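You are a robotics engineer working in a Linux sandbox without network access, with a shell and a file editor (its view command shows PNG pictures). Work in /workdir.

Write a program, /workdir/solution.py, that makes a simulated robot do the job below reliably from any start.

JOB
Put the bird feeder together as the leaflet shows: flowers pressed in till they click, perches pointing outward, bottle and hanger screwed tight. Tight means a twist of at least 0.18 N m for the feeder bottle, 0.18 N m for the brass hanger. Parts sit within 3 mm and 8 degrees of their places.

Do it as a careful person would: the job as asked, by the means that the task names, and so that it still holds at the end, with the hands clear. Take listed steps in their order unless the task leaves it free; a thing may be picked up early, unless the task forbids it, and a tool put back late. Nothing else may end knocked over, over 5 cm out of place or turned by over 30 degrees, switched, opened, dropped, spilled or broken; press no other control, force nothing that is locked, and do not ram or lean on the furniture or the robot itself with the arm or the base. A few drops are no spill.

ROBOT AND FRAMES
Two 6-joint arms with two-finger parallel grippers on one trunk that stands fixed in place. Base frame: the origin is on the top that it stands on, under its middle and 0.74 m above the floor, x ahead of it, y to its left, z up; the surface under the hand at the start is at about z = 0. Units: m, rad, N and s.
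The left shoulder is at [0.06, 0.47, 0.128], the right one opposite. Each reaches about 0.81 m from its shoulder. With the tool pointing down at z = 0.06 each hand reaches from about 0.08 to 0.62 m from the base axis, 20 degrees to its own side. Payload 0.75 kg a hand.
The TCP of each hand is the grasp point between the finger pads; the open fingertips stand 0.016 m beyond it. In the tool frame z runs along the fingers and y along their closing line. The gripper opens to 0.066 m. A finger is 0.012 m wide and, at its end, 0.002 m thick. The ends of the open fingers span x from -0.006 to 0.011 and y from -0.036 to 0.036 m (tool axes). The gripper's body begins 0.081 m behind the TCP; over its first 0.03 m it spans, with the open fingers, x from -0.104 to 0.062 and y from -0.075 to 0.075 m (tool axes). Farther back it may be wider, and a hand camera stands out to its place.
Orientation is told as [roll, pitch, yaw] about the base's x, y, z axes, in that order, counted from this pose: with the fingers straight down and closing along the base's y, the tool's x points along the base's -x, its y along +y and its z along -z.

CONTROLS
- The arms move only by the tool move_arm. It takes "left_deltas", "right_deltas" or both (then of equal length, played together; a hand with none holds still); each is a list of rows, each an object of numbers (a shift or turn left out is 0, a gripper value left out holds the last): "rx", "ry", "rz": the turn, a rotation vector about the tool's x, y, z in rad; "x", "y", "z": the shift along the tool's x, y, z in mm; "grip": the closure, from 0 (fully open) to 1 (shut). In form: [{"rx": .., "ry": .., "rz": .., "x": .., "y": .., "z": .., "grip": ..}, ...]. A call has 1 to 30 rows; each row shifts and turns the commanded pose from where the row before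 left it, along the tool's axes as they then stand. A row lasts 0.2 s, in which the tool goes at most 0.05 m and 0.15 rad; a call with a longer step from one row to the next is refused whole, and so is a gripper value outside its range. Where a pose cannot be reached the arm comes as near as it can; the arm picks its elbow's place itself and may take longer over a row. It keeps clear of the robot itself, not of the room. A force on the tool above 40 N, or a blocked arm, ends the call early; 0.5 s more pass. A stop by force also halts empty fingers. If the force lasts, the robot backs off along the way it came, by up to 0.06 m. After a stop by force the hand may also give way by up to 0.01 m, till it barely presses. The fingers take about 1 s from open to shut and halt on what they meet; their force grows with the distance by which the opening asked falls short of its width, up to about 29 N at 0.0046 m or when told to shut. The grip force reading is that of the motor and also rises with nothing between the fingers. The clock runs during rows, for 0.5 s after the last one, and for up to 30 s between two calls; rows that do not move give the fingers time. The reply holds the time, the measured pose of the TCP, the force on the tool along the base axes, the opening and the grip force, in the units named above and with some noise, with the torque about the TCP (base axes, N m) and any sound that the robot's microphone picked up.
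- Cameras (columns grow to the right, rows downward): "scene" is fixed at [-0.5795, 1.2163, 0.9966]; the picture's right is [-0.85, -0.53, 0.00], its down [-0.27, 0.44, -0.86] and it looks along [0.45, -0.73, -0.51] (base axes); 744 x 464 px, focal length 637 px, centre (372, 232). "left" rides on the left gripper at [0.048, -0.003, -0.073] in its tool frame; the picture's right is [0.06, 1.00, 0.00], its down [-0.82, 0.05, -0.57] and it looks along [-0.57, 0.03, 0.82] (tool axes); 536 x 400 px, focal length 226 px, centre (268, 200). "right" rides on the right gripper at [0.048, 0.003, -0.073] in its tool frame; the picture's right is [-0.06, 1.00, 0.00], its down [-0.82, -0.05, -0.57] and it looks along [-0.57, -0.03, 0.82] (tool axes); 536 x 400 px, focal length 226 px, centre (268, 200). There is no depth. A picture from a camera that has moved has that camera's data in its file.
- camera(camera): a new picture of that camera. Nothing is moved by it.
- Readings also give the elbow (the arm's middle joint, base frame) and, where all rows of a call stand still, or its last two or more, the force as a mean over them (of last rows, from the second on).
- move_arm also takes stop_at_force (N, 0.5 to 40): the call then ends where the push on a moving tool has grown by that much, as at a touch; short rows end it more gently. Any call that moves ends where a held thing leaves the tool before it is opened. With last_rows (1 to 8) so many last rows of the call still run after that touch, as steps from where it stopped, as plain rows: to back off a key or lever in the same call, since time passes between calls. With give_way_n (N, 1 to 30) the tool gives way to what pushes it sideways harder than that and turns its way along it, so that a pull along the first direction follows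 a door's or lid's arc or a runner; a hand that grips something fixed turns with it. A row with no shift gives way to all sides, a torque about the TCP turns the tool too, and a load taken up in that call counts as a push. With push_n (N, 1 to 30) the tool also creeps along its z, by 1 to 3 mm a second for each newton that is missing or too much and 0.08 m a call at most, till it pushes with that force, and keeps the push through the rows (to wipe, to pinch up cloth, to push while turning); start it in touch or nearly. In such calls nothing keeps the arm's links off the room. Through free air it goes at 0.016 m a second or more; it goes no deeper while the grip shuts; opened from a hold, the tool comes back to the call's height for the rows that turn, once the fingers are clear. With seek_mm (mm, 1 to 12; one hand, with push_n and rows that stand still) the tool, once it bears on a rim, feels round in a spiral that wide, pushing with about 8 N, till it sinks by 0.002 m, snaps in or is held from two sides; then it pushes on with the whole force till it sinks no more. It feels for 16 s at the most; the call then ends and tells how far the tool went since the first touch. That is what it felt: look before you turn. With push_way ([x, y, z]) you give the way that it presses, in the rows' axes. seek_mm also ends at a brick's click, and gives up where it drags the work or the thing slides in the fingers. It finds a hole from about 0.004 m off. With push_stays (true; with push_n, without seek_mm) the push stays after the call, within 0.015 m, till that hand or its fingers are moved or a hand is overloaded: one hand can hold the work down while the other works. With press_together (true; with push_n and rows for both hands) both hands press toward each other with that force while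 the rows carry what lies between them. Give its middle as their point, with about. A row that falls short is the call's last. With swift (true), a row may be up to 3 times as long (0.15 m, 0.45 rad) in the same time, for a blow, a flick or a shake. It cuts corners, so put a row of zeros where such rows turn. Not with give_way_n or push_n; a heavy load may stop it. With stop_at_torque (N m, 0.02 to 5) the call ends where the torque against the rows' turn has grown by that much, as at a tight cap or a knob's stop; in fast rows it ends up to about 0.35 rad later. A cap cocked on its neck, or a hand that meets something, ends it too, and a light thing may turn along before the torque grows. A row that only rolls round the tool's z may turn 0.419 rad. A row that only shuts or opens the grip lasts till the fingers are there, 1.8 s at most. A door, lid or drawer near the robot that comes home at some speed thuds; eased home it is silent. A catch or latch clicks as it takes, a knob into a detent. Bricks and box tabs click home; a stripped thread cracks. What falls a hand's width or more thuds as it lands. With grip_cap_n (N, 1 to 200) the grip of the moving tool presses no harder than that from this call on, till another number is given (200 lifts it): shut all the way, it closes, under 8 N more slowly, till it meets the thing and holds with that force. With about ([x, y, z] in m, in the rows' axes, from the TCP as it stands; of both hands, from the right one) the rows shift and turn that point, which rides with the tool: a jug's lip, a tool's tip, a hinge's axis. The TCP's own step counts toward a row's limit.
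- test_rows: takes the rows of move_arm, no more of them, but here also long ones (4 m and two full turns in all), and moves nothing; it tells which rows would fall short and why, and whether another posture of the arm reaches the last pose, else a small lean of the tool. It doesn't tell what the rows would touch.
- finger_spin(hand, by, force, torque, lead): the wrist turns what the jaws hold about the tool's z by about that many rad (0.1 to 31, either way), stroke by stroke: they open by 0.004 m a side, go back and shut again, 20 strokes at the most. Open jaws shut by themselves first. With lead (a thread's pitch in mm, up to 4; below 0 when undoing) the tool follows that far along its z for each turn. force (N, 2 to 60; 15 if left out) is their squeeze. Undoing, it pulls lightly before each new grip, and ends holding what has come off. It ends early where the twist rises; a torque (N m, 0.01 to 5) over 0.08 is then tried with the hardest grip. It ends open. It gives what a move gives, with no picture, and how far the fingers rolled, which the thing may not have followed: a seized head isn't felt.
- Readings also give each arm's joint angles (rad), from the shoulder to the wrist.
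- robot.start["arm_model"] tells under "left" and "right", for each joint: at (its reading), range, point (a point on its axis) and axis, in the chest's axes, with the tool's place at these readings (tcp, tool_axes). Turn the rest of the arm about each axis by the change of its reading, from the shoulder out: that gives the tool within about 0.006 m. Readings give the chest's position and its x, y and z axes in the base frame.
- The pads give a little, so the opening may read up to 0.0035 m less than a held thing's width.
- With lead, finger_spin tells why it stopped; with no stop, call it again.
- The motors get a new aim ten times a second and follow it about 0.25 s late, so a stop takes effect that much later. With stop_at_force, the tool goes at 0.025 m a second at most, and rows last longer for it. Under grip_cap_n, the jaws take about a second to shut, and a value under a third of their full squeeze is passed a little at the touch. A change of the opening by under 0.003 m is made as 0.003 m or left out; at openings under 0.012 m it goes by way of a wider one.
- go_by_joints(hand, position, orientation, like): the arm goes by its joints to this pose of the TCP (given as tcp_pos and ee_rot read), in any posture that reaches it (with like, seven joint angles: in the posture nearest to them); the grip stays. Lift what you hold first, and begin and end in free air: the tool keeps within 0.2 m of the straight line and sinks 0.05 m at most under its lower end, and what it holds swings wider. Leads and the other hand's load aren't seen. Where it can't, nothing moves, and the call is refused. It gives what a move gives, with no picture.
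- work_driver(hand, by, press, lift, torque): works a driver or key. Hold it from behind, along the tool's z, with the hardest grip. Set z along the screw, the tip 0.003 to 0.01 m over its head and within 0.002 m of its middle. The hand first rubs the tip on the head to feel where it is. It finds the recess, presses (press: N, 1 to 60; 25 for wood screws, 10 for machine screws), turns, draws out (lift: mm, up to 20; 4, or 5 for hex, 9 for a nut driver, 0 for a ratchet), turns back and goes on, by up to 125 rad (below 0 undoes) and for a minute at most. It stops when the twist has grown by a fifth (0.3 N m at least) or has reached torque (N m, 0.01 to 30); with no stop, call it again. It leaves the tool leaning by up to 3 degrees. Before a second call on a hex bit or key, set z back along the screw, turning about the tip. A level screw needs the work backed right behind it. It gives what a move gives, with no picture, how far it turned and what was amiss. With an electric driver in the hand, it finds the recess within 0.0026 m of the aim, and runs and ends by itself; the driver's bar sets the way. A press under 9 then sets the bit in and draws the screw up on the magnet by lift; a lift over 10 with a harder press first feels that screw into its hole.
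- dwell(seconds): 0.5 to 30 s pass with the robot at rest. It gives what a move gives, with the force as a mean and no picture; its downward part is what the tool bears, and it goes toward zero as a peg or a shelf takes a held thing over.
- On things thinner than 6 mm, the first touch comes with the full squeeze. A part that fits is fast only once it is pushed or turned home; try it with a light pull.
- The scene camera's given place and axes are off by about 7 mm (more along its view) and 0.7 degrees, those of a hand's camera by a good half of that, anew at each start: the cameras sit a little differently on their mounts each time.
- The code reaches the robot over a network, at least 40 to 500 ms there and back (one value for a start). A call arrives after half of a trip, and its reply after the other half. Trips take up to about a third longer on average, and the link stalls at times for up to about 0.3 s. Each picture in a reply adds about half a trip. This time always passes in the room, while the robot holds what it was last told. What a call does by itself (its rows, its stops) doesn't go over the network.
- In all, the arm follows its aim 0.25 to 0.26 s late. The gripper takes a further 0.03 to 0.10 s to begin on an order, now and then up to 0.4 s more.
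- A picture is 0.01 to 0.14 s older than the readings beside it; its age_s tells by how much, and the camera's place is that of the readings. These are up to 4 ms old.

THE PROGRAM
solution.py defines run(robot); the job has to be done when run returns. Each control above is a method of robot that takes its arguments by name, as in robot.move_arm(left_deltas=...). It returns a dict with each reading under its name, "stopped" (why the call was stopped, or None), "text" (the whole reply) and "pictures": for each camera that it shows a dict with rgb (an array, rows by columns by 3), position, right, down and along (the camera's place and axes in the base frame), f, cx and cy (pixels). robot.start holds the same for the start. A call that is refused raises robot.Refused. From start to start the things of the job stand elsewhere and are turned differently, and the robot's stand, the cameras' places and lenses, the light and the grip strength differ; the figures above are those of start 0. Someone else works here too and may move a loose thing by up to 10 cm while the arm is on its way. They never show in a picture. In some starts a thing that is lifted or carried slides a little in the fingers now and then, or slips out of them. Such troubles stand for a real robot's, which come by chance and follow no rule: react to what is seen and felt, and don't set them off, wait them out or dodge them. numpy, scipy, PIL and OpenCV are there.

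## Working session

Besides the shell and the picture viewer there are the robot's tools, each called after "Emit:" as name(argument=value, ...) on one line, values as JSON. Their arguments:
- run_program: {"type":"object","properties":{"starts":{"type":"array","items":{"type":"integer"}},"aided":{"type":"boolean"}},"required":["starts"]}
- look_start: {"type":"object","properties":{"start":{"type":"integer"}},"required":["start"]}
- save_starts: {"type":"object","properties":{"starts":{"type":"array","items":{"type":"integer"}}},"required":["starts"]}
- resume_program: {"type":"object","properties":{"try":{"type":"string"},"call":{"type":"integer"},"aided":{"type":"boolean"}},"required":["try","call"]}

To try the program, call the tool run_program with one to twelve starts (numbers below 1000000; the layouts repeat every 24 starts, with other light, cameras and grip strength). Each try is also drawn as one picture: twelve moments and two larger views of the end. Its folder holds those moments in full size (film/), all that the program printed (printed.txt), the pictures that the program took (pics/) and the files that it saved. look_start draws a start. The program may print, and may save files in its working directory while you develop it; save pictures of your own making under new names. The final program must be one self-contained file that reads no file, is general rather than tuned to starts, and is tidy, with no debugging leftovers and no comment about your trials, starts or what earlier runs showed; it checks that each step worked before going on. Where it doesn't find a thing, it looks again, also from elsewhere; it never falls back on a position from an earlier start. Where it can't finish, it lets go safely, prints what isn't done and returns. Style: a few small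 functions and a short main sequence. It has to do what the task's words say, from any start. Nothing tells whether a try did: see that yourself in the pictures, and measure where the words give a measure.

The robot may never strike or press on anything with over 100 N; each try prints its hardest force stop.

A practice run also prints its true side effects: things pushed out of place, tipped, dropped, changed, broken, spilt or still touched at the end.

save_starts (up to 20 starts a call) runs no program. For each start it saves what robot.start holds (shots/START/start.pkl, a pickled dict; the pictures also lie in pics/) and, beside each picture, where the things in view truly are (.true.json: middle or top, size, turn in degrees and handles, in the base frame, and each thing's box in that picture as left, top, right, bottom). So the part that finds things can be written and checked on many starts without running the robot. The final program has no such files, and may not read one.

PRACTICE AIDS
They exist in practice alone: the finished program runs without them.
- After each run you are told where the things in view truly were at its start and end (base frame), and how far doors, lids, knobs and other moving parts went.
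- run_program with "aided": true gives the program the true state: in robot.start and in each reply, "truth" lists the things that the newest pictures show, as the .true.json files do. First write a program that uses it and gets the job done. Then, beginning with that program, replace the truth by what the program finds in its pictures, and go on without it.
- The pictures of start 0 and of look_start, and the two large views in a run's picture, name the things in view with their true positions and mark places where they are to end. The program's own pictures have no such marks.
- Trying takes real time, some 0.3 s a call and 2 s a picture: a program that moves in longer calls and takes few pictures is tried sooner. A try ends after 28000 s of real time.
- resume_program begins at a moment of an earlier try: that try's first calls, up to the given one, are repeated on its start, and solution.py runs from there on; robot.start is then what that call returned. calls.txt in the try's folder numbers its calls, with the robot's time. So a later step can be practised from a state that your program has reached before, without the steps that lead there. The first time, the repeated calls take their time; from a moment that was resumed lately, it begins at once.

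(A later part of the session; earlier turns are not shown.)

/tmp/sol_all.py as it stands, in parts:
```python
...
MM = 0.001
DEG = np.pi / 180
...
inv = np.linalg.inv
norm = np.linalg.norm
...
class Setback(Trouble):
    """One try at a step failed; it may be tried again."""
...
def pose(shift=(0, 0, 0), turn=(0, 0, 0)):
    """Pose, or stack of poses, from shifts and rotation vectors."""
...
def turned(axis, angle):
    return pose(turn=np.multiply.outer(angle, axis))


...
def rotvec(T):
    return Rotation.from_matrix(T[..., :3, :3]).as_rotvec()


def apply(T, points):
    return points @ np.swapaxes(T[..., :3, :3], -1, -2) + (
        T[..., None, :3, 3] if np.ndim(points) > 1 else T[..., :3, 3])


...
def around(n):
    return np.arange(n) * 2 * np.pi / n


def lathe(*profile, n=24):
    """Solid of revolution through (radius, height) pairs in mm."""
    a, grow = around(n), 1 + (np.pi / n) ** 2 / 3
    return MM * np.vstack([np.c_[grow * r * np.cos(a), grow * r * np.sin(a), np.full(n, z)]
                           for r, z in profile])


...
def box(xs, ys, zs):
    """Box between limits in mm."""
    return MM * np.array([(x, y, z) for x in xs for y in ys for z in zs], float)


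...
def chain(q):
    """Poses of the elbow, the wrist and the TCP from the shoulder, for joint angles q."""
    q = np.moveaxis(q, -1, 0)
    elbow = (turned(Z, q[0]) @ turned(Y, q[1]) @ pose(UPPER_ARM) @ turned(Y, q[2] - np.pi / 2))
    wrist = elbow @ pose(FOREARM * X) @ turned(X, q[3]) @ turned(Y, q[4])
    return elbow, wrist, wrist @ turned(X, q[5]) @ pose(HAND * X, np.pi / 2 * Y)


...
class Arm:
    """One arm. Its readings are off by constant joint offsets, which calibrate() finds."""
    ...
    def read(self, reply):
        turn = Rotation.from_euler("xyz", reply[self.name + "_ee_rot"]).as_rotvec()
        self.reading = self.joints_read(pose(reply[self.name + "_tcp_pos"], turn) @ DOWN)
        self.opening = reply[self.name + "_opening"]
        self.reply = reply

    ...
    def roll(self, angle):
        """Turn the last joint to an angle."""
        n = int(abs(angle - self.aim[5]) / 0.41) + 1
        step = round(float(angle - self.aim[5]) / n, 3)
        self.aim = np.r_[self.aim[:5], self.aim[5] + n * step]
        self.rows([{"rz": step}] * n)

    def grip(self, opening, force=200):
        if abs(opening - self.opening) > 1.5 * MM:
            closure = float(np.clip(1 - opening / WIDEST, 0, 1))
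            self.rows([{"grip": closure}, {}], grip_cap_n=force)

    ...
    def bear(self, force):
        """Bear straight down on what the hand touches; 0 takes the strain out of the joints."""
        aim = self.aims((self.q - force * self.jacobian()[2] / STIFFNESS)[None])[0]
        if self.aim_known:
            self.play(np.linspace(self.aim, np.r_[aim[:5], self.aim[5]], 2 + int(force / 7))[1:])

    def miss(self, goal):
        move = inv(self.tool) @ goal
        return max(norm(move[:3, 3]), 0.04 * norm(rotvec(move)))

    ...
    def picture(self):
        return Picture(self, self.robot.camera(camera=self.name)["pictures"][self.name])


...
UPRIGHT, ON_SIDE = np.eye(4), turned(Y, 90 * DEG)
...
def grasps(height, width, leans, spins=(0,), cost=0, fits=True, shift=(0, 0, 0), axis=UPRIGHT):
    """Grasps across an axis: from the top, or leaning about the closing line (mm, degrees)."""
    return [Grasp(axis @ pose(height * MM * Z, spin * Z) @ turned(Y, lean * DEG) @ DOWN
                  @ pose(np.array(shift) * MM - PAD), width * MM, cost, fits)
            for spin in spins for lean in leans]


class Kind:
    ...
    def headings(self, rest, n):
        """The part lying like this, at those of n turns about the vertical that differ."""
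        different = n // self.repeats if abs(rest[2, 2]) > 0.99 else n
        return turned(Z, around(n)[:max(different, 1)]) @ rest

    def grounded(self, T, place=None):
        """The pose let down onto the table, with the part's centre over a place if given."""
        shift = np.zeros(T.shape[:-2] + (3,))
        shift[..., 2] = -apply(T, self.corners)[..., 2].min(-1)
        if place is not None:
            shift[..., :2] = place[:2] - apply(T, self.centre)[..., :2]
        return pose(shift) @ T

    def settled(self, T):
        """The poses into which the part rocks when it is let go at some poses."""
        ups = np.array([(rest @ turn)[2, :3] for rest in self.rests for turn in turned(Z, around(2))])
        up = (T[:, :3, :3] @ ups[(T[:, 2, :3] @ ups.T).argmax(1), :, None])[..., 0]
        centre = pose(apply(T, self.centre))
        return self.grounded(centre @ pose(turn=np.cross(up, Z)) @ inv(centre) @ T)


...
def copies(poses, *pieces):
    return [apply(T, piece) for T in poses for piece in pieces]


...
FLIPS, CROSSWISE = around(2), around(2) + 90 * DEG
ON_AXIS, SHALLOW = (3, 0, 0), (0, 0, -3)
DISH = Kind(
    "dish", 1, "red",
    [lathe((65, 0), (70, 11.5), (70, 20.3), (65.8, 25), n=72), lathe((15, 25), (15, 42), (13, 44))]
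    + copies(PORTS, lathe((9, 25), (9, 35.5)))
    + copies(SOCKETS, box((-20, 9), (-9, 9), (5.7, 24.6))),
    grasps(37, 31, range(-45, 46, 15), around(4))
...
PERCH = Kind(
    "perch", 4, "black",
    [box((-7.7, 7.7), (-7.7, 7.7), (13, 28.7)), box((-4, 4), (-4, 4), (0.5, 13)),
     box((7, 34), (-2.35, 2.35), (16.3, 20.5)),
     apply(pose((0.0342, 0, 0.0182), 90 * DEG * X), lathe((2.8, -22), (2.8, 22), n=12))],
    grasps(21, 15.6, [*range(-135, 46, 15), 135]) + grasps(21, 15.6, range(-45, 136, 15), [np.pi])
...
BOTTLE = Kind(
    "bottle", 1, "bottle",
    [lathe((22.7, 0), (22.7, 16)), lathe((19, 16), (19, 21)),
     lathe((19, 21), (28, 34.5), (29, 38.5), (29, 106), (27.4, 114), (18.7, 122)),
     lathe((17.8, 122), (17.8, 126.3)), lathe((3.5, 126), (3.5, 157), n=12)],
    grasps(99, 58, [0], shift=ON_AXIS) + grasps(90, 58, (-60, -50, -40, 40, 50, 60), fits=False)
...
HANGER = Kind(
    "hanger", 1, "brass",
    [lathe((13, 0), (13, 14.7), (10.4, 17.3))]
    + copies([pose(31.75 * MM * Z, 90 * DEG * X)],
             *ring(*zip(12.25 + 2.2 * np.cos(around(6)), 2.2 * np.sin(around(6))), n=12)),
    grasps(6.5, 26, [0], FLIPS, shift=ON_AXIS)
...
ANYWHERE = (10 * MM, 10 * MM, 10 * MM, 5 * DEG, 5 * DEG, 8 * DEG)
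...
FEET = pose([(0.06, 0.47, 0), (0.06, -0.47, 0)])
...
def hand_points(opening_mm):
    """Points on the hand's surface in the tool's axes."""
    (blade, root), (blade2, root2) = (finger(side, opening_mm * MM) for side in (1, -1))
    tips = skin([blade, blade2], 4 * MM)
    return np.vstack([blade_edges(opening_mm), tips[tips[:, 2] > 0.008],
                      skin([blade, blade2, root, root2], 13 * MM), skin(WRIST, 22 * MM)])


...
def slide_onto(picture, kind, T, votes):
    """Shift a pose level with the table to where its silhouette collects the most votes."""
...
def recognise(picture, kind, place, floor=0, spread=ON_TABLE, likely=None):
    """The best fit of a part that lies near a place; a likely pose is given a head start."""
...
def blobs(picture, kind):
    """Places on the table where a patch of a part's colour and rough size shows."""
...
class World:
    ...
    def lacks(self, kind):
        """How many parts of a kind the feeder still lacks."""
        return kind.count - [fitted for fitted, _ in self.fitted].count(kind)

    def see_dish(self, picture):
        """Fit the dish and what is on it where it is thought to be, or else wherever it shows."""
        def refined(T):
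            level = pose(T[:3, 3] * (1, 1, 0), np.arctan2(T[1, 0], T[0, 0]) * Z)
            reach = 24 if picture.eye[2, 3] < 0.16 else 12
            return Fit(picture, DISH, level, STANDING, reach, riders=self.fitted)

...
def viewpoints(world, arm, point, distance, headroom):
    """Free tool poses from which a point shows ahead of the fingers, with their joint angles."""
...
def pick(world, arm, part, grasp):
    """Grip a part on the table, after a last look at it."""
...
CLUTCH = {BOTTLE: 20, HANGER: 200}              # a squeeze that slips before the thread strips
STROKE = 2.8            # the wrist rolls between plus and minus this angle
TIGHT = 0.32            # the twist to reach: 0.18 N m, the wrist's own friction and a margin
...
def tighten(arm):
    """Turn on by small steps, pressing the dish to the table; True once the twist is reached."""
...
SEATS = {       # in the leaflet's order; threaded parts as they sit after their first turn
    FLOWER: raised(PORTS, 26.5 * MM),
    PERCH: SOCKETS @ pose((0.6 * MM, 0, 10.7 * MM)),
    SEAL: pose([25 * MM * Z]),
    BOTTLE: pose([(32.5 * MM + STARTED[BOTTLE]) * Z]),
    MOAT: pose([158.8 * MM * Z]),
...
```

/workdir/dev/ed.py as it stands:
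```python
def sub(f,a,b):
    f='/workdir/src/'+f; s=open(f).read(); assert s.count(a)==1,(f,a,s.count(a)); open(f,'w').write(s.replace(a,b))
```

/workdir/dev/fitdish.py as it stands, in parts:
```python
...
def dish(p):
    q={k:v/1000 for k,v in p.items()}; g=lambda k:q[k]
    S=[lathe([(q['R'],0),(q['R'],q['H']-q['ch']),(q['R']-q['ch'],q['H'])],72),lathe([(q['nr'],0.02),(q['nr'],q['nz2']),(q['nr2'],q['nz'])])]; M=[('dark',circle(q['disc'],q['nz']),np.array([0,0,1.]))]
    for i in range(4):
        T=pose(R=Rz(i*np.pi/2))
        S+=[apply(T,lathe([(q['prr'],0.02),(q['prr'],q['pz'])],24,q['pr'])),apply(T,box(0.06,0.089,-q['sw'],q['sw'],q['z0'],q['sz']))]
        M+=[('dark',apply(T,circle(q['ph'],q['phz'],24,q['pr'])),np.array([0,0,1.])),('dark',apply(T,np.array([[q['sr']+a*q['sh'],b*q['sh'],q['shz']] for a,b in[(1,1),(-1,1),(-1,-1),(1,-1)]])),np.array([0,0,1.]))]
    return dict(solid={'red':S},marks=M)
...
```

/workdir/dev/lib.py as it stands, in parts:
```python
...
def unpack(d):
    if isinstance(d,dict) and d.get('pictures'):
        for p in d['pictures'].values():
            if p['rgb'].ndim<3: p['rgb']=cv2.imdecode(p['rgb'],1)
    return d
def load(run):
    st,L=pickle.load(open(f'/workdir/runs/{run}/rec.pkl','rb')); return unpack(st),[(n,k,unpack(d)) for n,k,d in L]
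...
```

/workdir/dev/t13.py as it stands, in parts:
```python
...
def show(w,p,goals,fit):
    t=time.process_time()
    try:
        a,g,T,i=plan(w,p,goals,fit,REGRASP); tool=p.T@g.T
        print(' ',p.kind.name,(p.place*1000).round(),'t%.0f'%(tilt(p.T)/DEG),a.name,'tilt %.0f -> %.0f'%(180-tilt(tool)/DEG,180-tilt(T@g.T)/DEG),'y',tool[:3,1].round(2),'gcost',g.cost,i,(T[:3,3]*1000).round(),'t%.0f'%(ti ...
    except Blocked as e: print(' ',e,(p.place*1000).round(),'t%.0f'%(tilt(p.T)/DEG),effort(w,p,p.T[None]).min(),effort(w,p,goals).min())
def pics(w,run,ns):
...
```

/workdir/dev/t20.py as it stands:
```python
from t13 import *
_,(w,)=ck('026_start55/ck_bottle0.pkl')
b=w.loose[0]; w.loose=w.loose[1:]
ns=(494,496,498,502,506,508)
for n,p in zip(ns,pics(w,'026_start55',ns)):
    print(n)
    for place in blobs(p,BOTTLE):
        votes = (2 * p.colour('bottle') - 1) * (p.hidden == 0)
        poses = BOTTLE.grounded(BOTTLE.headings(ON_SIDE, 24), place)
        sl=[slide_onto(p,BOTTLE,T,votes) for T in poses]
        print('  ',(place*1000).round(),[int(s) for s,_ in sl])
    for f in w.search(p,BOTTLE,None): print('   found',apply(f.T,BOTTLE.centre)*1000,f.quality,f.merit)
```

View /workdir/v.png

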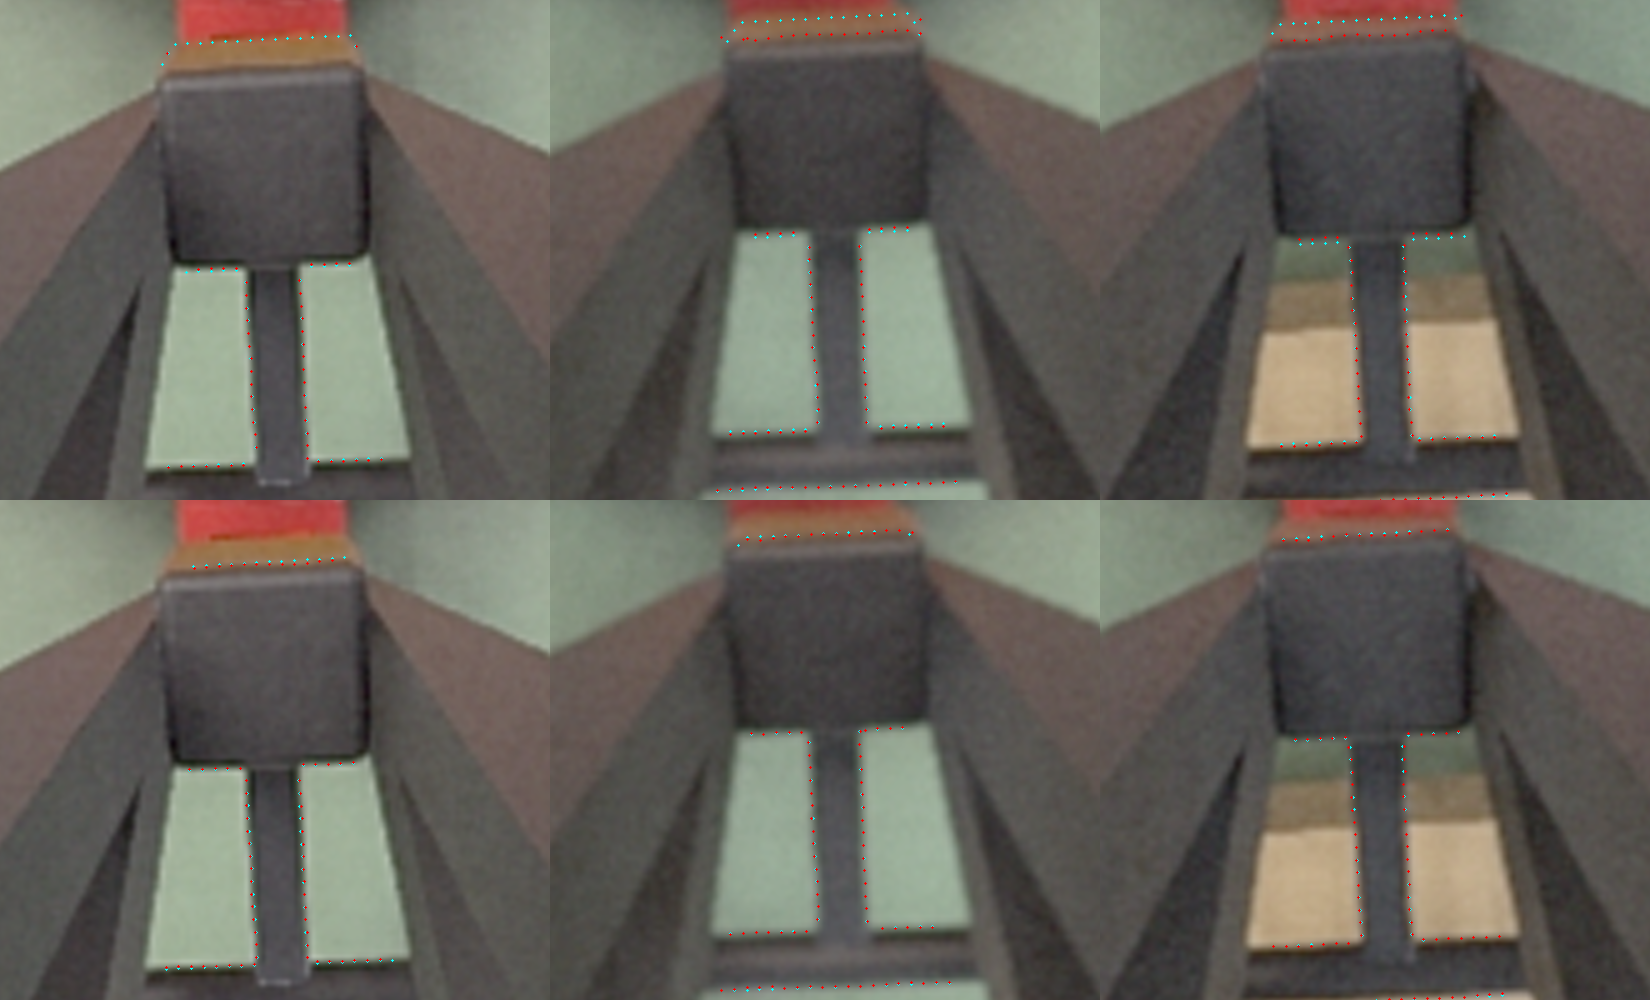

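```bash
cd /workdir/dev && cat > t24.py <<'E'
from lagchk import *
rows=[]
for run in sorted(glob.glob('/workdir/runs/02[0-6]*')):
    if not os.path.exists(run+'/rec.pkl'): continue
    st,L=pickle.load(open(run+'/rec.pkl','rb')); unpack(st)
    try: A={h:Arm(types.SimpleNamespace(start=st),h) for h in('left','right')}
    except KeyError: continue
    for i,(n,k,d) in enumerate(L):
        if n!='move_arm' or isinstance(d,str): continue
        h='left' if 'left_deltas' in k else 'right'; a=A[h]; a.read(d)
        e,w,t=(a.base@T for T in chain(a.reading))
        P=apply(t,hand_points(30)); low=P[P[:,2]<.2]
        if len(low) and low[:,0].min()<0.01:
            j=low[:,0].argmin(); rows.append((run[-11:],i+1,"robot's body" in d['text'],(low[j]*1000).round(),(w[:3,3]*1000).round(),(t[:3,3]*1000).round()))
rows.sort(key=lambda r:r[3][0]); seen=set()
for r in rows:
    key=(r[0],r[2],tuple((r[3]/25).round()))
    if key not in seen: seen.add(key); print(*r)
    if len(seen)>30: break
E
python t24.py; cd ..; for k in seal moat; do echo $k; for r in runs/02[3-6]*; do awk -v k=$k '/CHECKPOINT/{c=$3} c ~ k && / over /{print FILENAME, $0}' $r/out.txt; done | cut -c6-100; done
```

```text
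026_start55 419 False [-151. -280.  196.] [ -91. -278.  197.] [  45. -279.   50.]
026_start45 501 False [-142. -164.  194.] [-111. -151.  223.] [  27. -153.   78.]
026_start55 421 False [-138. -261.  195.] [-101. -272.  216.] [  34. -276.   68.]
025_start46 771 False [-133. -247.  200.] [-110. -229.  234.] [  25. -231.   87.]
026_start55 414 False [-131. -273.  176.] [ -71. -273.  179.] [  73. -277.   41.]
026_start76 296 False [-131. -294.  183.] [ -71. -291.  187.] [  73. -290.   48.]
026_start76 298 True [-130. -294.  183.] [ -70. -291.  187.] [  73. -290.   47.]
026_start76 325 False [-127. -295.  188.] [ -68. -293.  191.] [  73. -291.   49.]
026_start76 327 True [-126. -295.  188.] [ -67. -293.  190.] [  73. -291.   48.]
026_start76 299 False [-125. -281.  188.] [ -97. -291.  216.] [  46. -289.   75.]
026_start47 85 False [-120.   99.  169.] [-61. 111. 175.] [ 83. 145.  40.]
024_start52 233 False [-119. -339.  195.] [ -60. -330.  189.] [  49. -240.   48.]
026_start47 99 False [-107.  162.  190.] [-47. 160. 191.] [ 89. 156.  44.]
024_start52 236 False [-104. -328.  180.] [ -45. -318.  174.] [  64. -230.   32.]
026_start47 88 False [-100.  103.  154.] [-42. 116. 159.] [101. 150.  24.]
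025_start46 552 False [-96. 203. 146.] [-38. 187. 273.] [ 36. 114. 102.]
026_start43 644 False [ -92. -161.  188.] [ -33. -151.  184.] [ 105. -211.   53.]
026_start47 311 False [ -86. -225.  192.] [ -53. -226.  216.] [  49. -124.   78.]
026_start47 93 False [-81. 158. 191.] [-22. 152. 193.] [117. 156.  49.]
026_start47 560 False [-80. 314. 184.] [  1. 271. 290.] [ 32. 229.  97.]
026_start47 94 False [-79. 162. 182.] [-20. 160. 183.] [117. 156.  37.]
026_start47 97 False [-78. 162. 162.] [-18. 160. 163.] [118. 156.  17.]
025_start46 406 False [-75. 155. 162.] [-47. 197. 262.] [ 28. 126.  91.]
025_start46 768 False [ -71. -201.  166.] [   9. -225.  277.] [  73. -223.   88.]
026_start45 162 False [-70. 141. 188.] [-10. 140. 192.] [134. 140.  54.]
026_start43 641 False [ -65. -175.  169.] [  -6. -165.  165.] [ 133. -225.   35.]
026_start43 642 False [ -64. -174.  160.] [  -5. -163.  156.] [ 134. -224.   25.]
025_start46 773 False [ -59. -223.  199.] [  25. -230.  312.] [  70. -226.  117.]
025_start46 763 False [ -56. -202.  150.] [  25. -227.  262.] [  88. -224.   72.]
025_start46 766 False [ -56. -201.  127.] [  24. -225.  239.] [  88. -223.   50.]
026_start43 638 False [ -56. -152.  182.] [   3. -147.  177.] [ 135. -223.   47.]
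seal
023_start38/out.txt #511 over [ 0.3  -0.67  3.99] [ 0.96 -0.81  2.36]
023_start40/out.txt #1109 over [-0.51  0.28  3.12] [-0.97 -0.22  2.23]
023_start41/out.txt #516 over [-0.19 -0.38  0.89] [-0.76 -0.22 -1.26]
024_start52/out.txt #410 over [-0.22 -0.15  0.43] [-0.07 -0.72 -0.69]
024_start65/out.txt #468 over [-0.97  0.1   1.04] [0.04 0.   0.16]
025_start33/out.txt #403 over [ 0.53 -0.5   2.34] [ 1.41 -2.87 -0.1 ]
025_start46/out.txt #830 over [ 0.41 -0.43  0.4 ] [ 0.23  0.12 -0.55]
025_start68/out.txt #751 over [-0.75 -0.71  5.18] [-0.45 -0.26 -1.48]
026_start42/out.txt #516 over [ 0.8  -0.27  0.77] [ 0.04 -0.67  0.56]
026_start43/out.txt #458 over [ 0.31  0.14 -0.13] [ 0.29 -0.37 -0.27]
026_start45/out.txt #594 over [-0.12  0.18  0.65] [0.42 0.05 1.23]
026_start47/out.txt #452 over [0.61 0.06 6.29] [ -0.52 -12.31   0.88]
026_start55/out.txt #487 over [-0.95 -0.53  0.54] [-0.07  0.04 -0.07]
moat
023_start38/out.txt #687 over [-0.27 -0.53  1.02] [0.07 0.25 0.7 ]
024_start52/out.txt #546 over [ 0.28  0.26 11.67] [0.27 0.24 0.26]
024_start52/out.txt #571 over [0.11 0.49 0.6 ] [-0.24  0.19  0.11]
024_start65/out.txt #589 over [-0.05  0.15 -0.08] [ 0.33 -0.57 -0.12]
025_start33/out.txt #532 over [ 1.48 -0.72  1.08] [ 0.2  -0.08 -0.24]
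025_start46/out.txt #952 over [-0.06 -1.38  1.23] [ 0.25 -0.32  0.9 ]
025_start68/out.txt #949 over [1.7  0.15 0.25] [ 0.09  0.57 -0.81]
026_start42/out.txt #652 over [-0.48  1.05 -0.16] [0.48 0.6  0.1 ]
026_start43/out.txt #621 over [ 1.59  0.52 -0.78] [ 0.08  0.04 13.75]
026_start45/out.txt #728 over [-0.28 -0.02 -0.13] [-0.11 -0.06 -0.33]
026_start47/out.txt #592 over [-0.38  0.94  0.38] [0.2  0.25 0.02]
```

```bash
cd /workdir; for k in flower perch seal bottle moat hanger; do echo $k; cat runs/02[4-6]*/out.txt | grep "in place $k" | sed 's/.*\] \([0-9.]*\) \([0-9]*\) colour \([0-9.]*\).*/\1:\2:\3/' | sort -n | paste -sd' ' | cut -c1-700; done
```

```text
flower
0.56:51:0.87 0.56:52:0.8 0.57:49:0.94 0.57:52:0.88 0.58:51:0.93 0.58:51:0.94 0.59:50:0.93 0.59:51:0.9 0.59:52:0.83 0.59:52:0.92 0.59:54:0.93 0.59:55:0.92 0.59:55:0.93 0.6:54:0.93 0.6:55:0.92 0.6:56:0.92 0.61:51:0.93 0.61:52:0.9 0.61:53:0.92 0.61:53:0.92 0.61:53:0.93 0.61:54:0.91 0.61:54:0.93 0.61:55:0.89 0.61:56:0.93 0.62:51:0.93 0.62:52:0.9 0.62:53:0.91 0.62:54:0.91 0.62:55:0.9 0.63:52:0.89 0.63:54:0.91 0.63:55:0.91 0.63:57:0.89 0.63:57:0.89 0.64:54:0.9 0.64:54:0.92 0.64:55:0.92 0.64:56:0.92 0.64:57:0.9 0.64:57:0.9 0.64:57:0.91 0.64:58:0.92 0.65:54:0.89 0.65:56:0.91 0.65:57:0.9 0.66:58:0.9
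perch
0.0:0:0 0.0:0:0 0.0:0:0 0.0:0:0 0.0:0:0 0.0:0:0 0.0:0:0 0.02:2:0.01 0.02:2:0.02 0.03:0:0.04 0.03:3:0.02 0.03:3:0.2 0.04:4:0.38 0.04:5:0.36 0.05:5:0.05 0.05:5:0.36 0.05:5:0.36 0.05:5:0.36 0.06:6:0.37 0.1:11:0.41 0.1:5:0.25 0.11:11:0.35 0.11:13:0.36 0.11:8:0.36 0.13:14:0.47 0.17:18:0.52 0.22:5:0.5 0.22:9:0.12 0.23:8:0.29 0.25:2:0.14 0.25:9:0.67 0.27:9:0.66 0.28:30:0.51 0.32:14:0.24 0.34:37:0.5 0.35:12:0.38 0.36:12:0.72 0.36:12:0.75 0.36:25:0.35 0.38:12:0.3 0.38:12:0.56 0.43:17:0.39 0.44:17:0.68 0.44:20:0.73 0.45:22:0.54 0.46:44:0.79 0.47:20:0.69 0.47:33:0.39 0.48:24:0.76 0.5:20:0.64 0.5:23:0.64 0.5:24:0.55 0.5:29:0.66 0.51:31:0.73 0.51:6:0.3 0.52:26:0.71 0.52:53:0.77 0.53:49:0.79 0.54:33:0.83 
seal
0.45:92:0.68 0.46:102:0.64 0.46:98:0.67 0.47:103:0.68 0.47:106:0.66 0.49:108:0.67 0.49:109:0.7 0.5:105:0.64 0.51:112:0.66 0.51:113:0.69
bottle
0.43:106:0.95 0.44:115:0.96 0.45:119:0.98 0.47:120:0.95 0.48:115:0.97 0.48:128:0.97 0.5:125:0.97 0.51:127:0.97 0.53:147:0.95
moat
0.78:176:0.91 0.82:222:0.9 0.82:236:0.91 0.83:221:0.88 0.83:227:0.89 0.84:228:0.89 0.85:227:0.91 0.85:239:0.92 0.85:240:0.92
hanger
0.37:36:0.73 0.47:45:0.87 0.51:50:0.85 0.54:60:0.82 0.56:61:0.82 0.57:56:0.77 0.57:64:0.85 0.59:58:0.84
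```

```bash
cd /workdir && cp -r src src_v5 && cat dev/ed.py && cat > /tmp/e1.py <<'E'
import sys; sys.path.insert(0,'/workdir/dev')
from ed import sub
sub('e_world','''        guesses += sorted(slid, key=lambda guess: -guess[0])[:2]
    guesses = [T for score, T in sorted(guesses, key=lambda guess: -guess[0])[:5] if score > 0]
''','''        slid.sort(key=lambda guess: -guess[0])
        opposite = [guess for guess in slid[2:] if norm(rotvec(inv(slid[0][1]) @ guess[1])) > 2.5]
        guesses += slid[:2] + opposite[:1]
    guesses = [T for score, T in sorted(guesses, key=lambda guess: -guess[0])[:6] if score > 0]
''')
sub('e_world','''            # From above, a perch looks the same upside down, so its known pose is preferred.
            likely = sought.T if sought and sought.kind is kind is PERCH else None
''','''            # From above, these two look much the same when reversed, so a known pose is preferred.
            likely = sought.T if sought and sought.kind is kind and kind in (PERCH, BOTTLE) else None
''')
sub('e_world','''GUARDED = copies(FEET, lathe((90, 0), (90, 170)))       # the arms refuse to come any nearer
''','''GUARDED = copies(       # the arms refuse to come any nearer to their own feet
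    FEET, lathe((90, 0), (90, 170)), box((-210, 0), (-110, 110), (0, 150)))
''')
sub('e_world','''    mishaps = ()
''','')
sub('e_world','''        self.mishaps = []   # the tool poses at which they came, which plans then avoid
''','''        self.attempt = []   # the tool pose at which the present try grips or sets down, if any
        self.mishaps = []   # such poses of the tries that failed, which plans then avoid
''')
sub('e_world','''        if all(fit.quality < 0.35 for fit in fits):
            rough = [recognise(picture, DISH, place, spread=ANYWHERE) for place in blobs(picture, DISH)]
            fits += [refined(fit.T @ quarter) if self.dish else fit
                     for fit in rough if fit for quarter in turned(Z, around(4))]
''','''        if not self.dish:
            fits = [recognise(picture, DISH, place, spread=ANYWHERE) for place in blobs(picture, DISH)]
        elif all(fit.quality < 0.35 for fit in fits):
            fits += [refined(T @ quarter) for T in dish_guesses(picture) for quarter in turned(Z, around(4))]
''')
sub('e_world','''        fits = [fit for fit in fits if fit.quality > 0.3 and fit.support > 60]
''','''        fits = [fit for fit in fits if fit and fit.quality > 0.3 and fit.support > 60]
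''')
sub('e_world','''def find_holders(pictures):''','''def dish_guesses(picture):
    """Rough poses at which the dish covers much red and little table, whatever is on it."""
    votes = (picture.colour("red") - picture.colour("table")) * (picture.hidden == 0)
    for place in blobs(picture, DISH):
        for _ in range(2):
            poses = DISH.grounded(DISH.headings(UPRIGHT, 48), place)
            T = max((slide_onto(picture, DISH, T, votes) for T in poses), key=lambda guess: guess[0])[1]
            place = T[:3, 3]
        yield T


def find_holders(pictures):''')
sub('f_look','''        for nth, distance in enumerate((0.22, 0.3, 0.3)):
''','''        for nth, distance in enumerate((0.22, 0.3, 0.3) if world.lacks(BOTTLE) else (0.34,) * 3):
''')
sub('h_handle','''    fit = swung if swung.support > 1.13 * slid.support else slid
''','''    fit = swung if slid.quality < 0.6 and swung.support > 1.13 * slid.support else slid
''')
sub('h_handle','''    pick(world, arm, part, grasp)
    return arm, T, goal
''','''    world.attempt = [part.T @ grasp.T]
    pick(world, arm, part, grasp)
    world.attempt = [T @ grasp.T]
    return arm, T, goal
''')
sub('j_job','''    for world.setbacks in range(10):
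        try:
''','''    for world.setbacks in range(10):
        world.attempt = []
        try:
''')
sub('j_job','''            world.mishaps += [arm.tool for arm in world.arms if arm.miss(arm.home) > 0.05]
''','''            world.mishaps += world.attempt
''')
sub('i_fit','''    """How far a picture shows the held part to be above its seat."""''',
 '''    """How far a picture shows the held part to be above its seat; endless if it is beside it."""''')
sub('i_fit','''    return off[2, 3]
''','''    return off[2, 3] if norm(off[:2, 3]) < 3.5 * MM else np.inf
''')
sub('i_fit','''TIGHT = 0.32            # the twist to reach: 0.18 N m, the wrist's own friction and a margin
''','''TIGHT = 0.26            # the twist to reach: 0.18 N m, the wrist's own friction and a margin
''')
sub('i_fit','''def tighten(arm):
    """Turn on by small steps, pressing the dish to the table; True once the twist is reached."""
    for step in range(6):
        if arm.twist > TIGHT:
            break
        if step == 2:
            arm.bear(14)
        arm.roll(min(arm.aim[5] + (TIGHT + 0.08 - arm.twist) * (0.07 + 0.03 * step), 2.9))
        st(arm, 'tighten')
    return arm.twist > TIGHT
''','''def tighten(arm):
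    """Turn on by small steps; True once the last two readings show the twist to be reached."""
    twists = [arm.twist] * 2
    for step in range(5):
        if np.mean(twists[-2:]) > TIGHT + 0.06 * (step == 0):
            break
        arm.roll(min(arm.aim[5] + max(TIGHT + 0.14 - arm.twist, 0.05) * (0.1 + 0.05 * step), 2.9))
        twists.append(arm.twist)
        st(arm, 'tighten')
    return np.mean(twists[-2:]) > TIGHT
''')
sub('i_fit','''    arm.roll(-STROKE)
    arm.grip(0, CLUTCH[kind])
''','''    if arm.miss(goal) > 0.005:
        raise Setback(f"the hand cannot be centred on the {kind.name}")
    arm.roll(-STROKE)
    arm.grip(0, CLUTCH[kind])
''')
sub('i_fit','''    """Count some fitted parts as loose again if pictures from several sides speak against them."""
''','''    """Count some fitted parts as loose again if pictures from several sides speak against them.

    A perch neither clicks nor binds, so it must be seen on its seat.
    """
''')
sub('i_fit','''        for nth in range(3):
            if not any(verdicts):
''','''        for nth in range(5):
            if not any(verdicts) and verdicts.count(False) < 4:
''')
sub('i_fit','''        if not any(verdicts) and verdicts.count(False) >= 2:
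''','''        if not any(verdicts) and (kind is PERCH or verdicts.count(False) >= 2):
''')
sub('d_parts','grasps(6.5, 26, [0], FLIPS, shift=ON_AXIS)','grasps(8, 26, [0], FLIPS, shift=ON_AXIS)')
E
python /tmp/e1.py; cat runs/02[4-6]*/out.txt | grep "regrip miss" | sed 's/.*\[//; s/\]//' | awk '{print sqrt($1*$1+$2*$2+$3*$3)}' | sort -n | tail -12 | paste -sd' '; for r in runs/02[4-6]*; do awk '/CHECKPOINT/{c=$3} /stroke|tighten/{ if ($0 ~ /twist 0\.[1-9][0-9]/) print FILENAME, c, $0}' $r/out.txt; done | sed 's/brace.*//; s/runs\///; s/\/out.txt//' | grep -v "twist 0.1[0-5]" | cut -c1-150
```

```text
def sub(f,a,b):
    f='/workdir/src/'+f; s=open(f).read(); assert s.count(a)==1,(f,a,s.count(a)); open(f,'w').write(s.replace(a,b))
1.61747 1.65876 1.66012 1.67075 1.68633 1.69343 1.70206 2.31666 2.40021 2.49245 2.60019 6.65524
024_start52 bottle0 #504 stroke [231.94 -18.85 142.24] q5 0.35 F [0.1, -2.0, 10.7] twist 0.52 open 0.0563 19.3 
024_start65 bottle0 #551 stroke [250.95  20.17 142.5 ] q5 0.333 F [-4.2, 8.8, 10.7] twist 0.607 open 0.0564 19.0 
024_start65 hanger0 #721 stroke [241.24  27.76 196.62] q5 1.4 F [-1.8, 0.2, 12.1] twist 0.548 open 0.0232 25.2 
025_start33 bottle0 #490 stroke [303.58  90.62 142.4 ] q5 0.333 F [-3.1, 7.2, 10.3] twist 0.571 open 0.0569 17.9 
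025_start33 hanger0 #643 stroke [302.33  93.4  196.62] q5 1.405 F [2.6, -3.6, 15.7] twist 0.469 open 0.0238 33.1 
025_start46 bottle0 #911 stroke [284.28  41.27 141.3 ] q5 0.339 F [2.3, -3.0, 12.2] twist 0.498 open 0.0563 18.3 
025_start46 hanger0 #1101 stroke [285.21  43.57 194.8 ] q5 1.402 F [-1.3, 0.8, 11.8] twist 0.534 open 0.0234 33.0 
025_start68 bottle0 #832 stroke [211.93 -69.4  141.99] q5 0.34 F [4.5, 4.7, 14.5] twist 0.361 open 0.0565 16.9 
025_start68 hanger0 #1049 stroke [210.95 -70.07 195.74] q5 1.412 F [2.4, 5.0, 14.3] twist 0.375 open 0.0244 27.9 
026_start42 bottle0 #603 stroke [228.49 -25.74 142.26] q5 0.332 F [4.5, 9.1, 18.1] twist 0.614 open 0.0565 19.8 
026_start42 hanger0 #758 stroke [227.29 -26.11 196.37] q5 0.343 F [2.0, 6.4, 18.4] twist 0.364 open 0.0232 32.6 
026_start43 bottle0 #547 stroke [318.61 -63.24 141.81] q5 0.335 F [5.4, 7.1, 17.2] twist 0.431 open 0.0573 17.4 
026_start43 hanger0 #731 stroke [307.39 -64.66 196.05] q5 1.411 F [-2.9, -3.5, 9.0] twist 0.341 open 0.0242 29.2 
026_start45 bottle0 #678 stroke [200.5   12.14 141.34] q5 0.338 F [1.9, -4.5, 13.2] twist 0.393 open 0.0572 18.9 
026_start45 hanger0 #841 stroke [201.18  13.13 196.29] q5 1.405 F [-1.1, 2.4, 15.3] twist 0.412 open 0.0234 33.1 
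026_start47 bottle0 #554 stroke [292.19  61.34 142.72] q5 0.339 F [-0.4, 2.0, 12.1] twist 0.543 open 0.0564 20.8 
026_start47 hanger0 #719 stroke [294.05  63.56 193.19] q5 1.412 F [2.4, -4.9, 13.8] twist 0.294 open 0.0247 25.5 
026_start47 hanger0 #720 tighten [294.25  63.56 193.09] q5 1.428 F [-3.2, 7.5, 7.4] twist 0.263 open 0.0245 24.8 
026_start47 hanger0 #721 tighten [294.25  63.66 193.  ] q5 1.443 F [-6.0, 12.6, 2.9] twist 0.273 open 0.0245 24.7 
026_start47 hanger0 #724 tighten [297.69  66.19 184.72] q5 1.542 F [1.5, 0.2, 11.9] twist 0.192 open 0.0216 25.1 
026_start47 hanger0 #725 tighten [295.8   64.98 184.57] q5 1.591 F [-2.6, 7.6, 6.8] twist 0.187 open 0.0216 24.6 
026_start47 hanger0 #726 tighten [296.3   64.48 184.37] q5 1.633 F [4.6, -5.7, 16.2] twist 0.294 open 0.0214 24.9 
026_start47 hanger0 #740 stroke [281.31  57.01 188.03] q5 -1.763 F [-4.9, 3.2, 8.8] twist 0.183 open 0.0228 25.0 
026_start47 hanger0 #741 tighten [281.11  57.01 187.93] q5 -1.743 F [-5.0, 1.9, 11.5] twist 0.232 open 0.0226 25.6 
026_start47 hanger0 #742 tighten [281.01  57.01 187.83] q5 -1.724 F [-5.1, 1.7, 10.7] twist 0.253 open 0.0226 24.7 
026_start47 hanger0 #745 tighten [280.32  57.11 182.61] q5 -1.637 F [3.2, -5.3, 23.0] twist 0.217 open 0.0209 25.3 
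026_start47 hanger0 #746 tighten [280.42  57.42 182.11] q5 -1.608 F [3.0, -6.1, 19.1] twist 0.248 open 0.0206 25.2 
026_start47 hanger0 #747 tighten [280.61  57.62 182.02] q5 -1.579 F [1.4, -2.7, 18.1] twist 0.401 open 0.0206 25.2 Traceback (most recent call last):
  File "/tmp/e1.py", line 3, in <module>
    sub('e_world','''        guesses += sorted(slid, key=lambda guess: -guess[0])[:2]
    ~~~^^^^^^^^^^^^^^^^^^^^^^^^^^^^^^^^^^^^^^^^^^^^^^^^^^^^^^^^^^^^^^^^^^^^^^^^^^^^^^
        guesses = [T for score, T in sorted(guesses, key=lambda guess: -guess[0])[:5] if score > 0]
        ^^^^^^^^^^^^^^^^^^^^^^^^^^^^^^^^^^^^^^^^^^^^^^^^^^^^^^^^^^^^^^^^^^^^^^^^^^^^^^^^^^^^^^^^^^^
    ...<3 lines>...
        guesses = [T for score, T in sorted(guesses, key=lambda guess: -guess[0])[:6] if score > 0]
        ^^^^^^^^^^^^^^^^^^^^^^^^^^^^^^^^^^^^^^^^^^^^^^^^^^^^^^^^^^^^^^^^^^^^^^^^^^^^^^^^^^^^^^^^^^^
    ''')
    ^^^^
  File "/workdir/dev/ed.py", line 2, in sub
    f='/workdir/src/'+f; s=open(f).read(); assert s.count(a)==1,(f,a,s.count(a)); open(f,'w').write(s.replace(a,b))
                           ~~~~^^^
FileNotFoundError: [Errno 2] No such file or directory: '/workdir/src/e_world'
```

```bash
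cd /workdir && sed -i "s/^sub('\([a-j]_[a-z]*\)'/sub('\1.py'/" /tmp/e1.py && python /tmp/e1.py && cd dev && python t20.py | grep -v "^   \[" && cat > t25.py <<'E'
from t13 import *
import time
for run,c,lo,hi in (('026_start47','hanger0',748,900),('026_start42','hanger0',760,800),('026_start42','moat0',610,640),('026_start42','perch2',395,420)):
    _,(w,)=ck(f'{run}/ck_{c}.pkl'); st,L=load(run); w.loose=[]; T0=w.dish.T.copy()
    if c=='hanger0': w.fitted.append((HANGER,pose(.18*Z)))
    ns=[i+1 for i,x in enumerate(L) if x[0]=='camera' and lo<=i+1<=hi][:14]
    for n,p in zip(ns,pics(w,run,ns)):
        w.dish.T=pose((.06,.07,0))@T0@turned(Z,.7)
        t=time.process_time(); f=w.see_dish(p); t=time.process_time()-t
        tr=[(x['centre'],x['yaw']) for x in L[n-1][2]['truth'] if 'dish' in x['name']]
        print(run,n,'eye',(p.eye[:3,3]*1000).round(),tr,f and ((f.T[:2,3]*1000).round(),round(np.arctan2(f.T[1,0],f.T[0,0])/DEG),round(f.quality,2),round(f.support)),'cpu %.1f'%t)
E
python t25.py
```

```text
494
   found [410.369 151.426  28.115] 0.6894978786969851 2542.8580765678985
496
   found [410.553 150.913  28.917] 0.6194654986850054 1079.0115022783339
498
   found [409.984 151.296  28.405] 0.7359589646172101 3159.74278874393
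502
   found [414.664 151.819  28.459] 0.5914708636211178 387.4953638444652
506
   found [410.225 151.082  28.701] 0.5975015317753797 804.1143814014425
508
   found [410.31  151.383  28.685] 0.6673229290858843 1748.4683491266937
026_start47 759 eye [252.  23. 234.] [([0.259, 0.039, 0.022], 72.0)] None cpu 0.6
026_start47 765 eye [290. 134. 314.] [([0.324, 0.026, 0.022], 56.0)] (array([322.,  30.]), -124, np.float64(0.66), 260) cpu 0.6
026_start47 769 eye [239.  10. 312.] [([0.324, 0.026, 0.022], 56.0)] (array([322.,  29.]), -34, np.float64(0.71), 318) cpu 0.6
026_start47 773 eye [ 15. 239. 387.] [([0.324, 0.026, 0.022], 56.0)] None cpu 0.3
026_start47 775 eye [145. 240. 387.] [([0.324, 0.026, 0.022], 56.0)] (array([323.,  29.]), 56, np.float64(0.63), 70) cpu 0.5
026_start47 777 eye [274. 242. 387.] [([0.324, 0.026, 0.022], 56.0)] (array([322.,  30.]), 56, np.float64(0.67), 270) cpu 0.6
026_start47 779 eye [344. 241. 380.] [([0.324, 0.026, 0.022], 56.0)] None cpu 0.5
026_start47 781 eye [349. 240. 360.] [([0.324, 0.026, 0.022], 56.0)] None cpu 0.2
026_start47 784 eye [  13. -247.  384.] [([0.324, 0.026, 0.022], 56.0)] None cpu 0.2
026_start47 786 eye [ 144. -246.  385.] [([0.324, 0.026, 0.022], 56.0)] (array([323.,  29.]), 147, np.float64(0.61), 86) cpu 0.5
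026_start47 788 eye [ 273. -246.  386.] [([0.324, 0.026, 0.022], 56.0)] (array([322.,  30.]), -124, np.float64(0.59), 175) cpu 0.5
026_start47 790 eye [ 345. -245.  377.] [([0.324, 0.026, 0.022], 56.0)] None cpu 0.4
026_start47 792 eye [ 348. -245.  359.] [([0.324, 0.026, 0.022], 56.0)] None cpu 0.3
026_start47 794 eye [347. -55. 200.] [([0.322, 0.028, 0.026], 56.0)] None cpu 0.6
026_start42 765 eye [281. -25. 232.] [([0.231, -0.025, 0.022], -53.0)] (array([228., -25.]), -53, np.float64(0.56), 312) cpu 0.6
026_start42 767 eye [ 284. -100.  222.] [([0.231, -0.025, 0.022], -53.0)] (array([228., -24.]), 37, np.float64(0.59), 187) cpu 0.6
026_start42 769 eye [152. -78. 226.] [([0.231, -0.025, 0.022], -53.0)] (array([228., -25.]), 37, np.float64(0.6), 195) cpu 0.5
026_start42 610 eye [287. -98. 222.] [([0.23, -0.026, 0.022], -49.0)] (array([228., -25.]), 41, np.float64(0.58), 183) cpu 0.5
026_start42 612 eye [284.  21. 225.] [([0.23, -0.026, 0.022], -49.0)] (array([228., -26.]), -49, np.float64(0.57), 221) cpu 0.6
026_start42 615 eye [328. 396. 183.] [([0.23, -0.026, 0.022], -49.0)] None cpu 0.2
026_start42 617 eye [319. 396. 142.] [([0.23, -0.026, 0.022], -49.0)] None cpu 0.2
026_start42 625 eye [213. -10. 304.] [([0.23, -0.026, 0.022], -49.0)] (array([228., -24.]), 130, np.float64(0.43), 185) cpu 0.5
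026_start42 396 eye [100.  41. 184.] [([0.231, -0.024, 0.022], -29.0)] (array([228., -24.]), 61, np.float64(0.69), 225) cpu 0.3
```

```bash
cd /workdir/dev && cat > t26.py <<'E'
from t13 import *
for run in ('026_start47','026_start42','026_start43','026_start45','025_start68'):
    _,(w,)=ck(f'{run}/ck_hanger0.pkl'); w.fitted.append((HANGER,pose(.18*Z)))
    for a in w.arms:
        P,q,s=viewpoints(w,a,w.dish.place,.34,.03)
        print(run,(w.dish.place*1000).round(),a.name,len(P),len(P) and (round(s.min()/DEG),(P[s.argmin(),:3,3]*1000).round(),round(P[:,2,3].min()*1000)))
    w.fitted.pop(); show(w,w.loose[0],w.dish.T@SEATS[HANGER],True)
_,(w,)=ck('026_start76/ck_perch0.pkl'); w.mishaps=[]
for p in [p for p in w.loose if p.kind is PERCH]:
    for _ in range(4):
        T=show(w,p,w.dish.T@SEATS[PERCH],True)
        if T is None or norm((T-w.dish.T)[:2,3])<.085: break
        p.T=PERCH.settled(T[None])[0]
    print()
E
python t26.py; cat plantest.py; timeout 500 python plantest.py 1 4 8 2>&1 | tail -80
```

```text
026_start47 [293.  61.  22.] left 124 (1, array([298.,  81., 276.]), 205)
026_start47 [293.  61.  22.] right 59 (14, array([289., -24., 264.]), 211)
  hanger [494. -69.   9.] t108 right tilt 27 -> 27 y [ 0.26 -0.97 -0.  ] gcost 0 None [ 464. -151.   17.] t108 cpu 3.2 take 0.2509298513143275
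026_start42 [228. -24.  21.] left 83 (1, array([226.,  -3., 277.]), 211)
026_start42 [228. -24.  21.] right 109 (1, array([224., -53., 274.]), 207)
  hanger [ 200. -298.    8.] t108 right tilt 33 -> 47 y [-0.99 -0.17 -0.  ] gcost 0 None [ 190. -294.    6.] t28 cpu 2.9 take 0.24143437739206638
026_start43 [317. -64.  21.] left 53 (14, array([256.,  -5., 263.]), 211)
026_start43 [317. -64.  21.] right 119 (1, array([313., -88., 273.]), 206)
  hanger [ 139. -235.    8.] t109 right tilt 34 -> 47 y [-0.48  0.88  0.  ] gcost 0 None [ 136. -225.    6.] t28 cpu 3.0 take 0.22447440989387116
026_start45 [201.  12.  22.] left 95 (1, array([214.,  29., 280.]), 213)
026_start45 [201.  12.  22.] right 80 (1, array([216.,  -6., 281.]), 213)
  hanger [ 141. -290.    9.] t109 right tilt 42 -> 44 y [-0.79 -0.54  0.28] gcost 1 None [ 140. -281.    6.] t28 cpu 3.1 take 0.23579041885715063
025_start68 [212. -67.  22.] left 53 (12, array([169., -32., 280.]), 215)
025_start68 [212. -67.  22.] right 122 (1, array([210., -90., 277.]), 211)
  hanger [ 345. -419.    9.] t108 right tilt 33 -> 47 y [-1.   -0.04 -0.  ] gcost 0 None [ 349. -430.    6.] t28 cpu 3.0 take 0.17324704968473537
  there is no way to move the perch [ 346. -339.   15.] t90 inf 0.13993564083178145

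  perch [ 142. -280.   22.] t90 right tilt 20 -> 20 y [-0.8  -0.6  -0.01] gcost 1 None [ 128. -297.    8.] t90 cpu 2.3 take 1.1649467568330139
  perch [ 115. -290.   22.] t90 right tilt 45 -> 45 y [0.5  0.87 0.  ] gcost 0 1 [272. -80.  11.] t0 cpu 2.3 take 0.764533629055405

  perch [ 490. -187.    8.] t26 right tilt 26 -> 0 y [1.   0.04 0.  ] gcost 0 1 [272. -80.  11.] t0 cpu 0.1 take 0.13834336877276246

  perch [ 445. -410.    9.] t26 right tilt 26 -> 0 y [-0.77 -0.64  0.  ] gcost 0 1 [272. -80.  11.] t0 cpu 0.1 take 0.14074599357651277

import sys; sys.path.insert(0,'/workdir/dev')
from lib import *; from sol import *
import time
def show(w,p,goals,fit):
    t=time.process_time()
    try:
        a,g,T,i=plan(w,p,goals,fit,REGRASP); tool=p.T@g.T
        print(' ',p.kind.name,(p.place*1000).round()[:2],'t%.0f'%(tilt(p.T)/DEG),a.name,'tilt %.0f -> %.0f'%(180-tilt(tool)/DEG,180-tilt(T@g.T)/DEG),i,(T[:3,3]*1000).round(),'t%.0f'%(tilt(T)/DEG),'cpu %.1f'%(time.process_time()-t)); return T
    except Blocked as e: print(' ',e,(p.place*1000).round(),'t%.0f'%(tilt(p.T)/DEG),effort(w,p,p.T[None]).min(),effort(w,p,goals).min())
for s in map(int,sys.argv[1:]):
    if not os.path.exists(f'/tmp/loose{s}.pkl'):
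        w,P=prepared(s); w.update(P); pickle.dump([(p.kind.name,p.T,p.support) for p in w.loose],open(f'/tmp/loose{s}.pkl','wb'))
    w,P=prepared(s); w.loose=[Part(getattr(S,n.upper()),T,su) for n,T,su in pickle.load(open(f'/tmp/loose{s}.pkl','rb'))]
    w.site,way=choose_site(w); print('==',s,w.dish.place,w.site,[p.kind.name for p in way])
    for p in way: 
        T=show(w,p,put_downs(w,p,[p.T]),False)
        if T is not None: p.T=T
    T=show(w,w.dish,pose(w.site)@turned(Z,around(12)),True); w.dish.T=T
    for k in (FLOWER,PERCH,SEAL,BOTTLE,MOAT,HANGER):
        for p in [p for p in w.loose if p.kind is k]:
            for _ in range(4):
                T=show(w,p,w.dish.T@SEATS[k],True)
                if T is None or norm((T-w.dish.T)[:2,3])<.09: break
                p.T=T if k not in (HANGER,FLOWER) else k.grounded(UPRIGHT,apply(T,k.centre)) if k is FLOWER or tilt(T)<1 else T
            w.loose.remove(p)
        for T in SEATS[k][:k.count]: w.fitted.append((k,T))
Traceback (most recent call last):
  File "/workdir/dev/plantest.py", line 12, in <module>
    w,P=prepared(s); w.update(P); pickle.dump([(p.kind.name,p.T,p.support) for p in w.loose],open(f'/tmp/loose{s}.pkl','wb'))
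        ~~~~~~~~^^^
  File "/workdir/dev/lib.py", line 69, in prepared
    w,P=pictures_of(f'008_start{s}',24); c,T,w.leaflet,w.holders=pickle.load(open(f'/tmp/cal{s}.pkl','rb')); w.dish=S.Part(S.DISH,T)
        ~~~~~~~~~~~^^^^^^^^^^^^^^^^^^^^
  File "/workdir/dev/lib.py", line 59, in pictures_of
    r=Replay(run); w=S.World(r); P=[]
  File "/workdir/dev/lib.py", line 27, in __init__
    def __init__(s,run): s.start,s.L=load(run); s.i=0
                                     ~~~~^^^^^
  File "/workdir/dev/lib.py", line 23, in load
    st,L=pickle.load(open(f'/workdir/runs/{run}/rec.pkl','rb')); return unpack(st),[(n,k,unpack(d)) for n,k,d in L]
                     ~~~~^^^^^^^^^^^^^^^^^^^^^^^^^^^^^^^^^^^^^
FileNotFoundError: [Errno 2] No such file or directory: '/workdir/runs/008_start1/rec.pkl'
```

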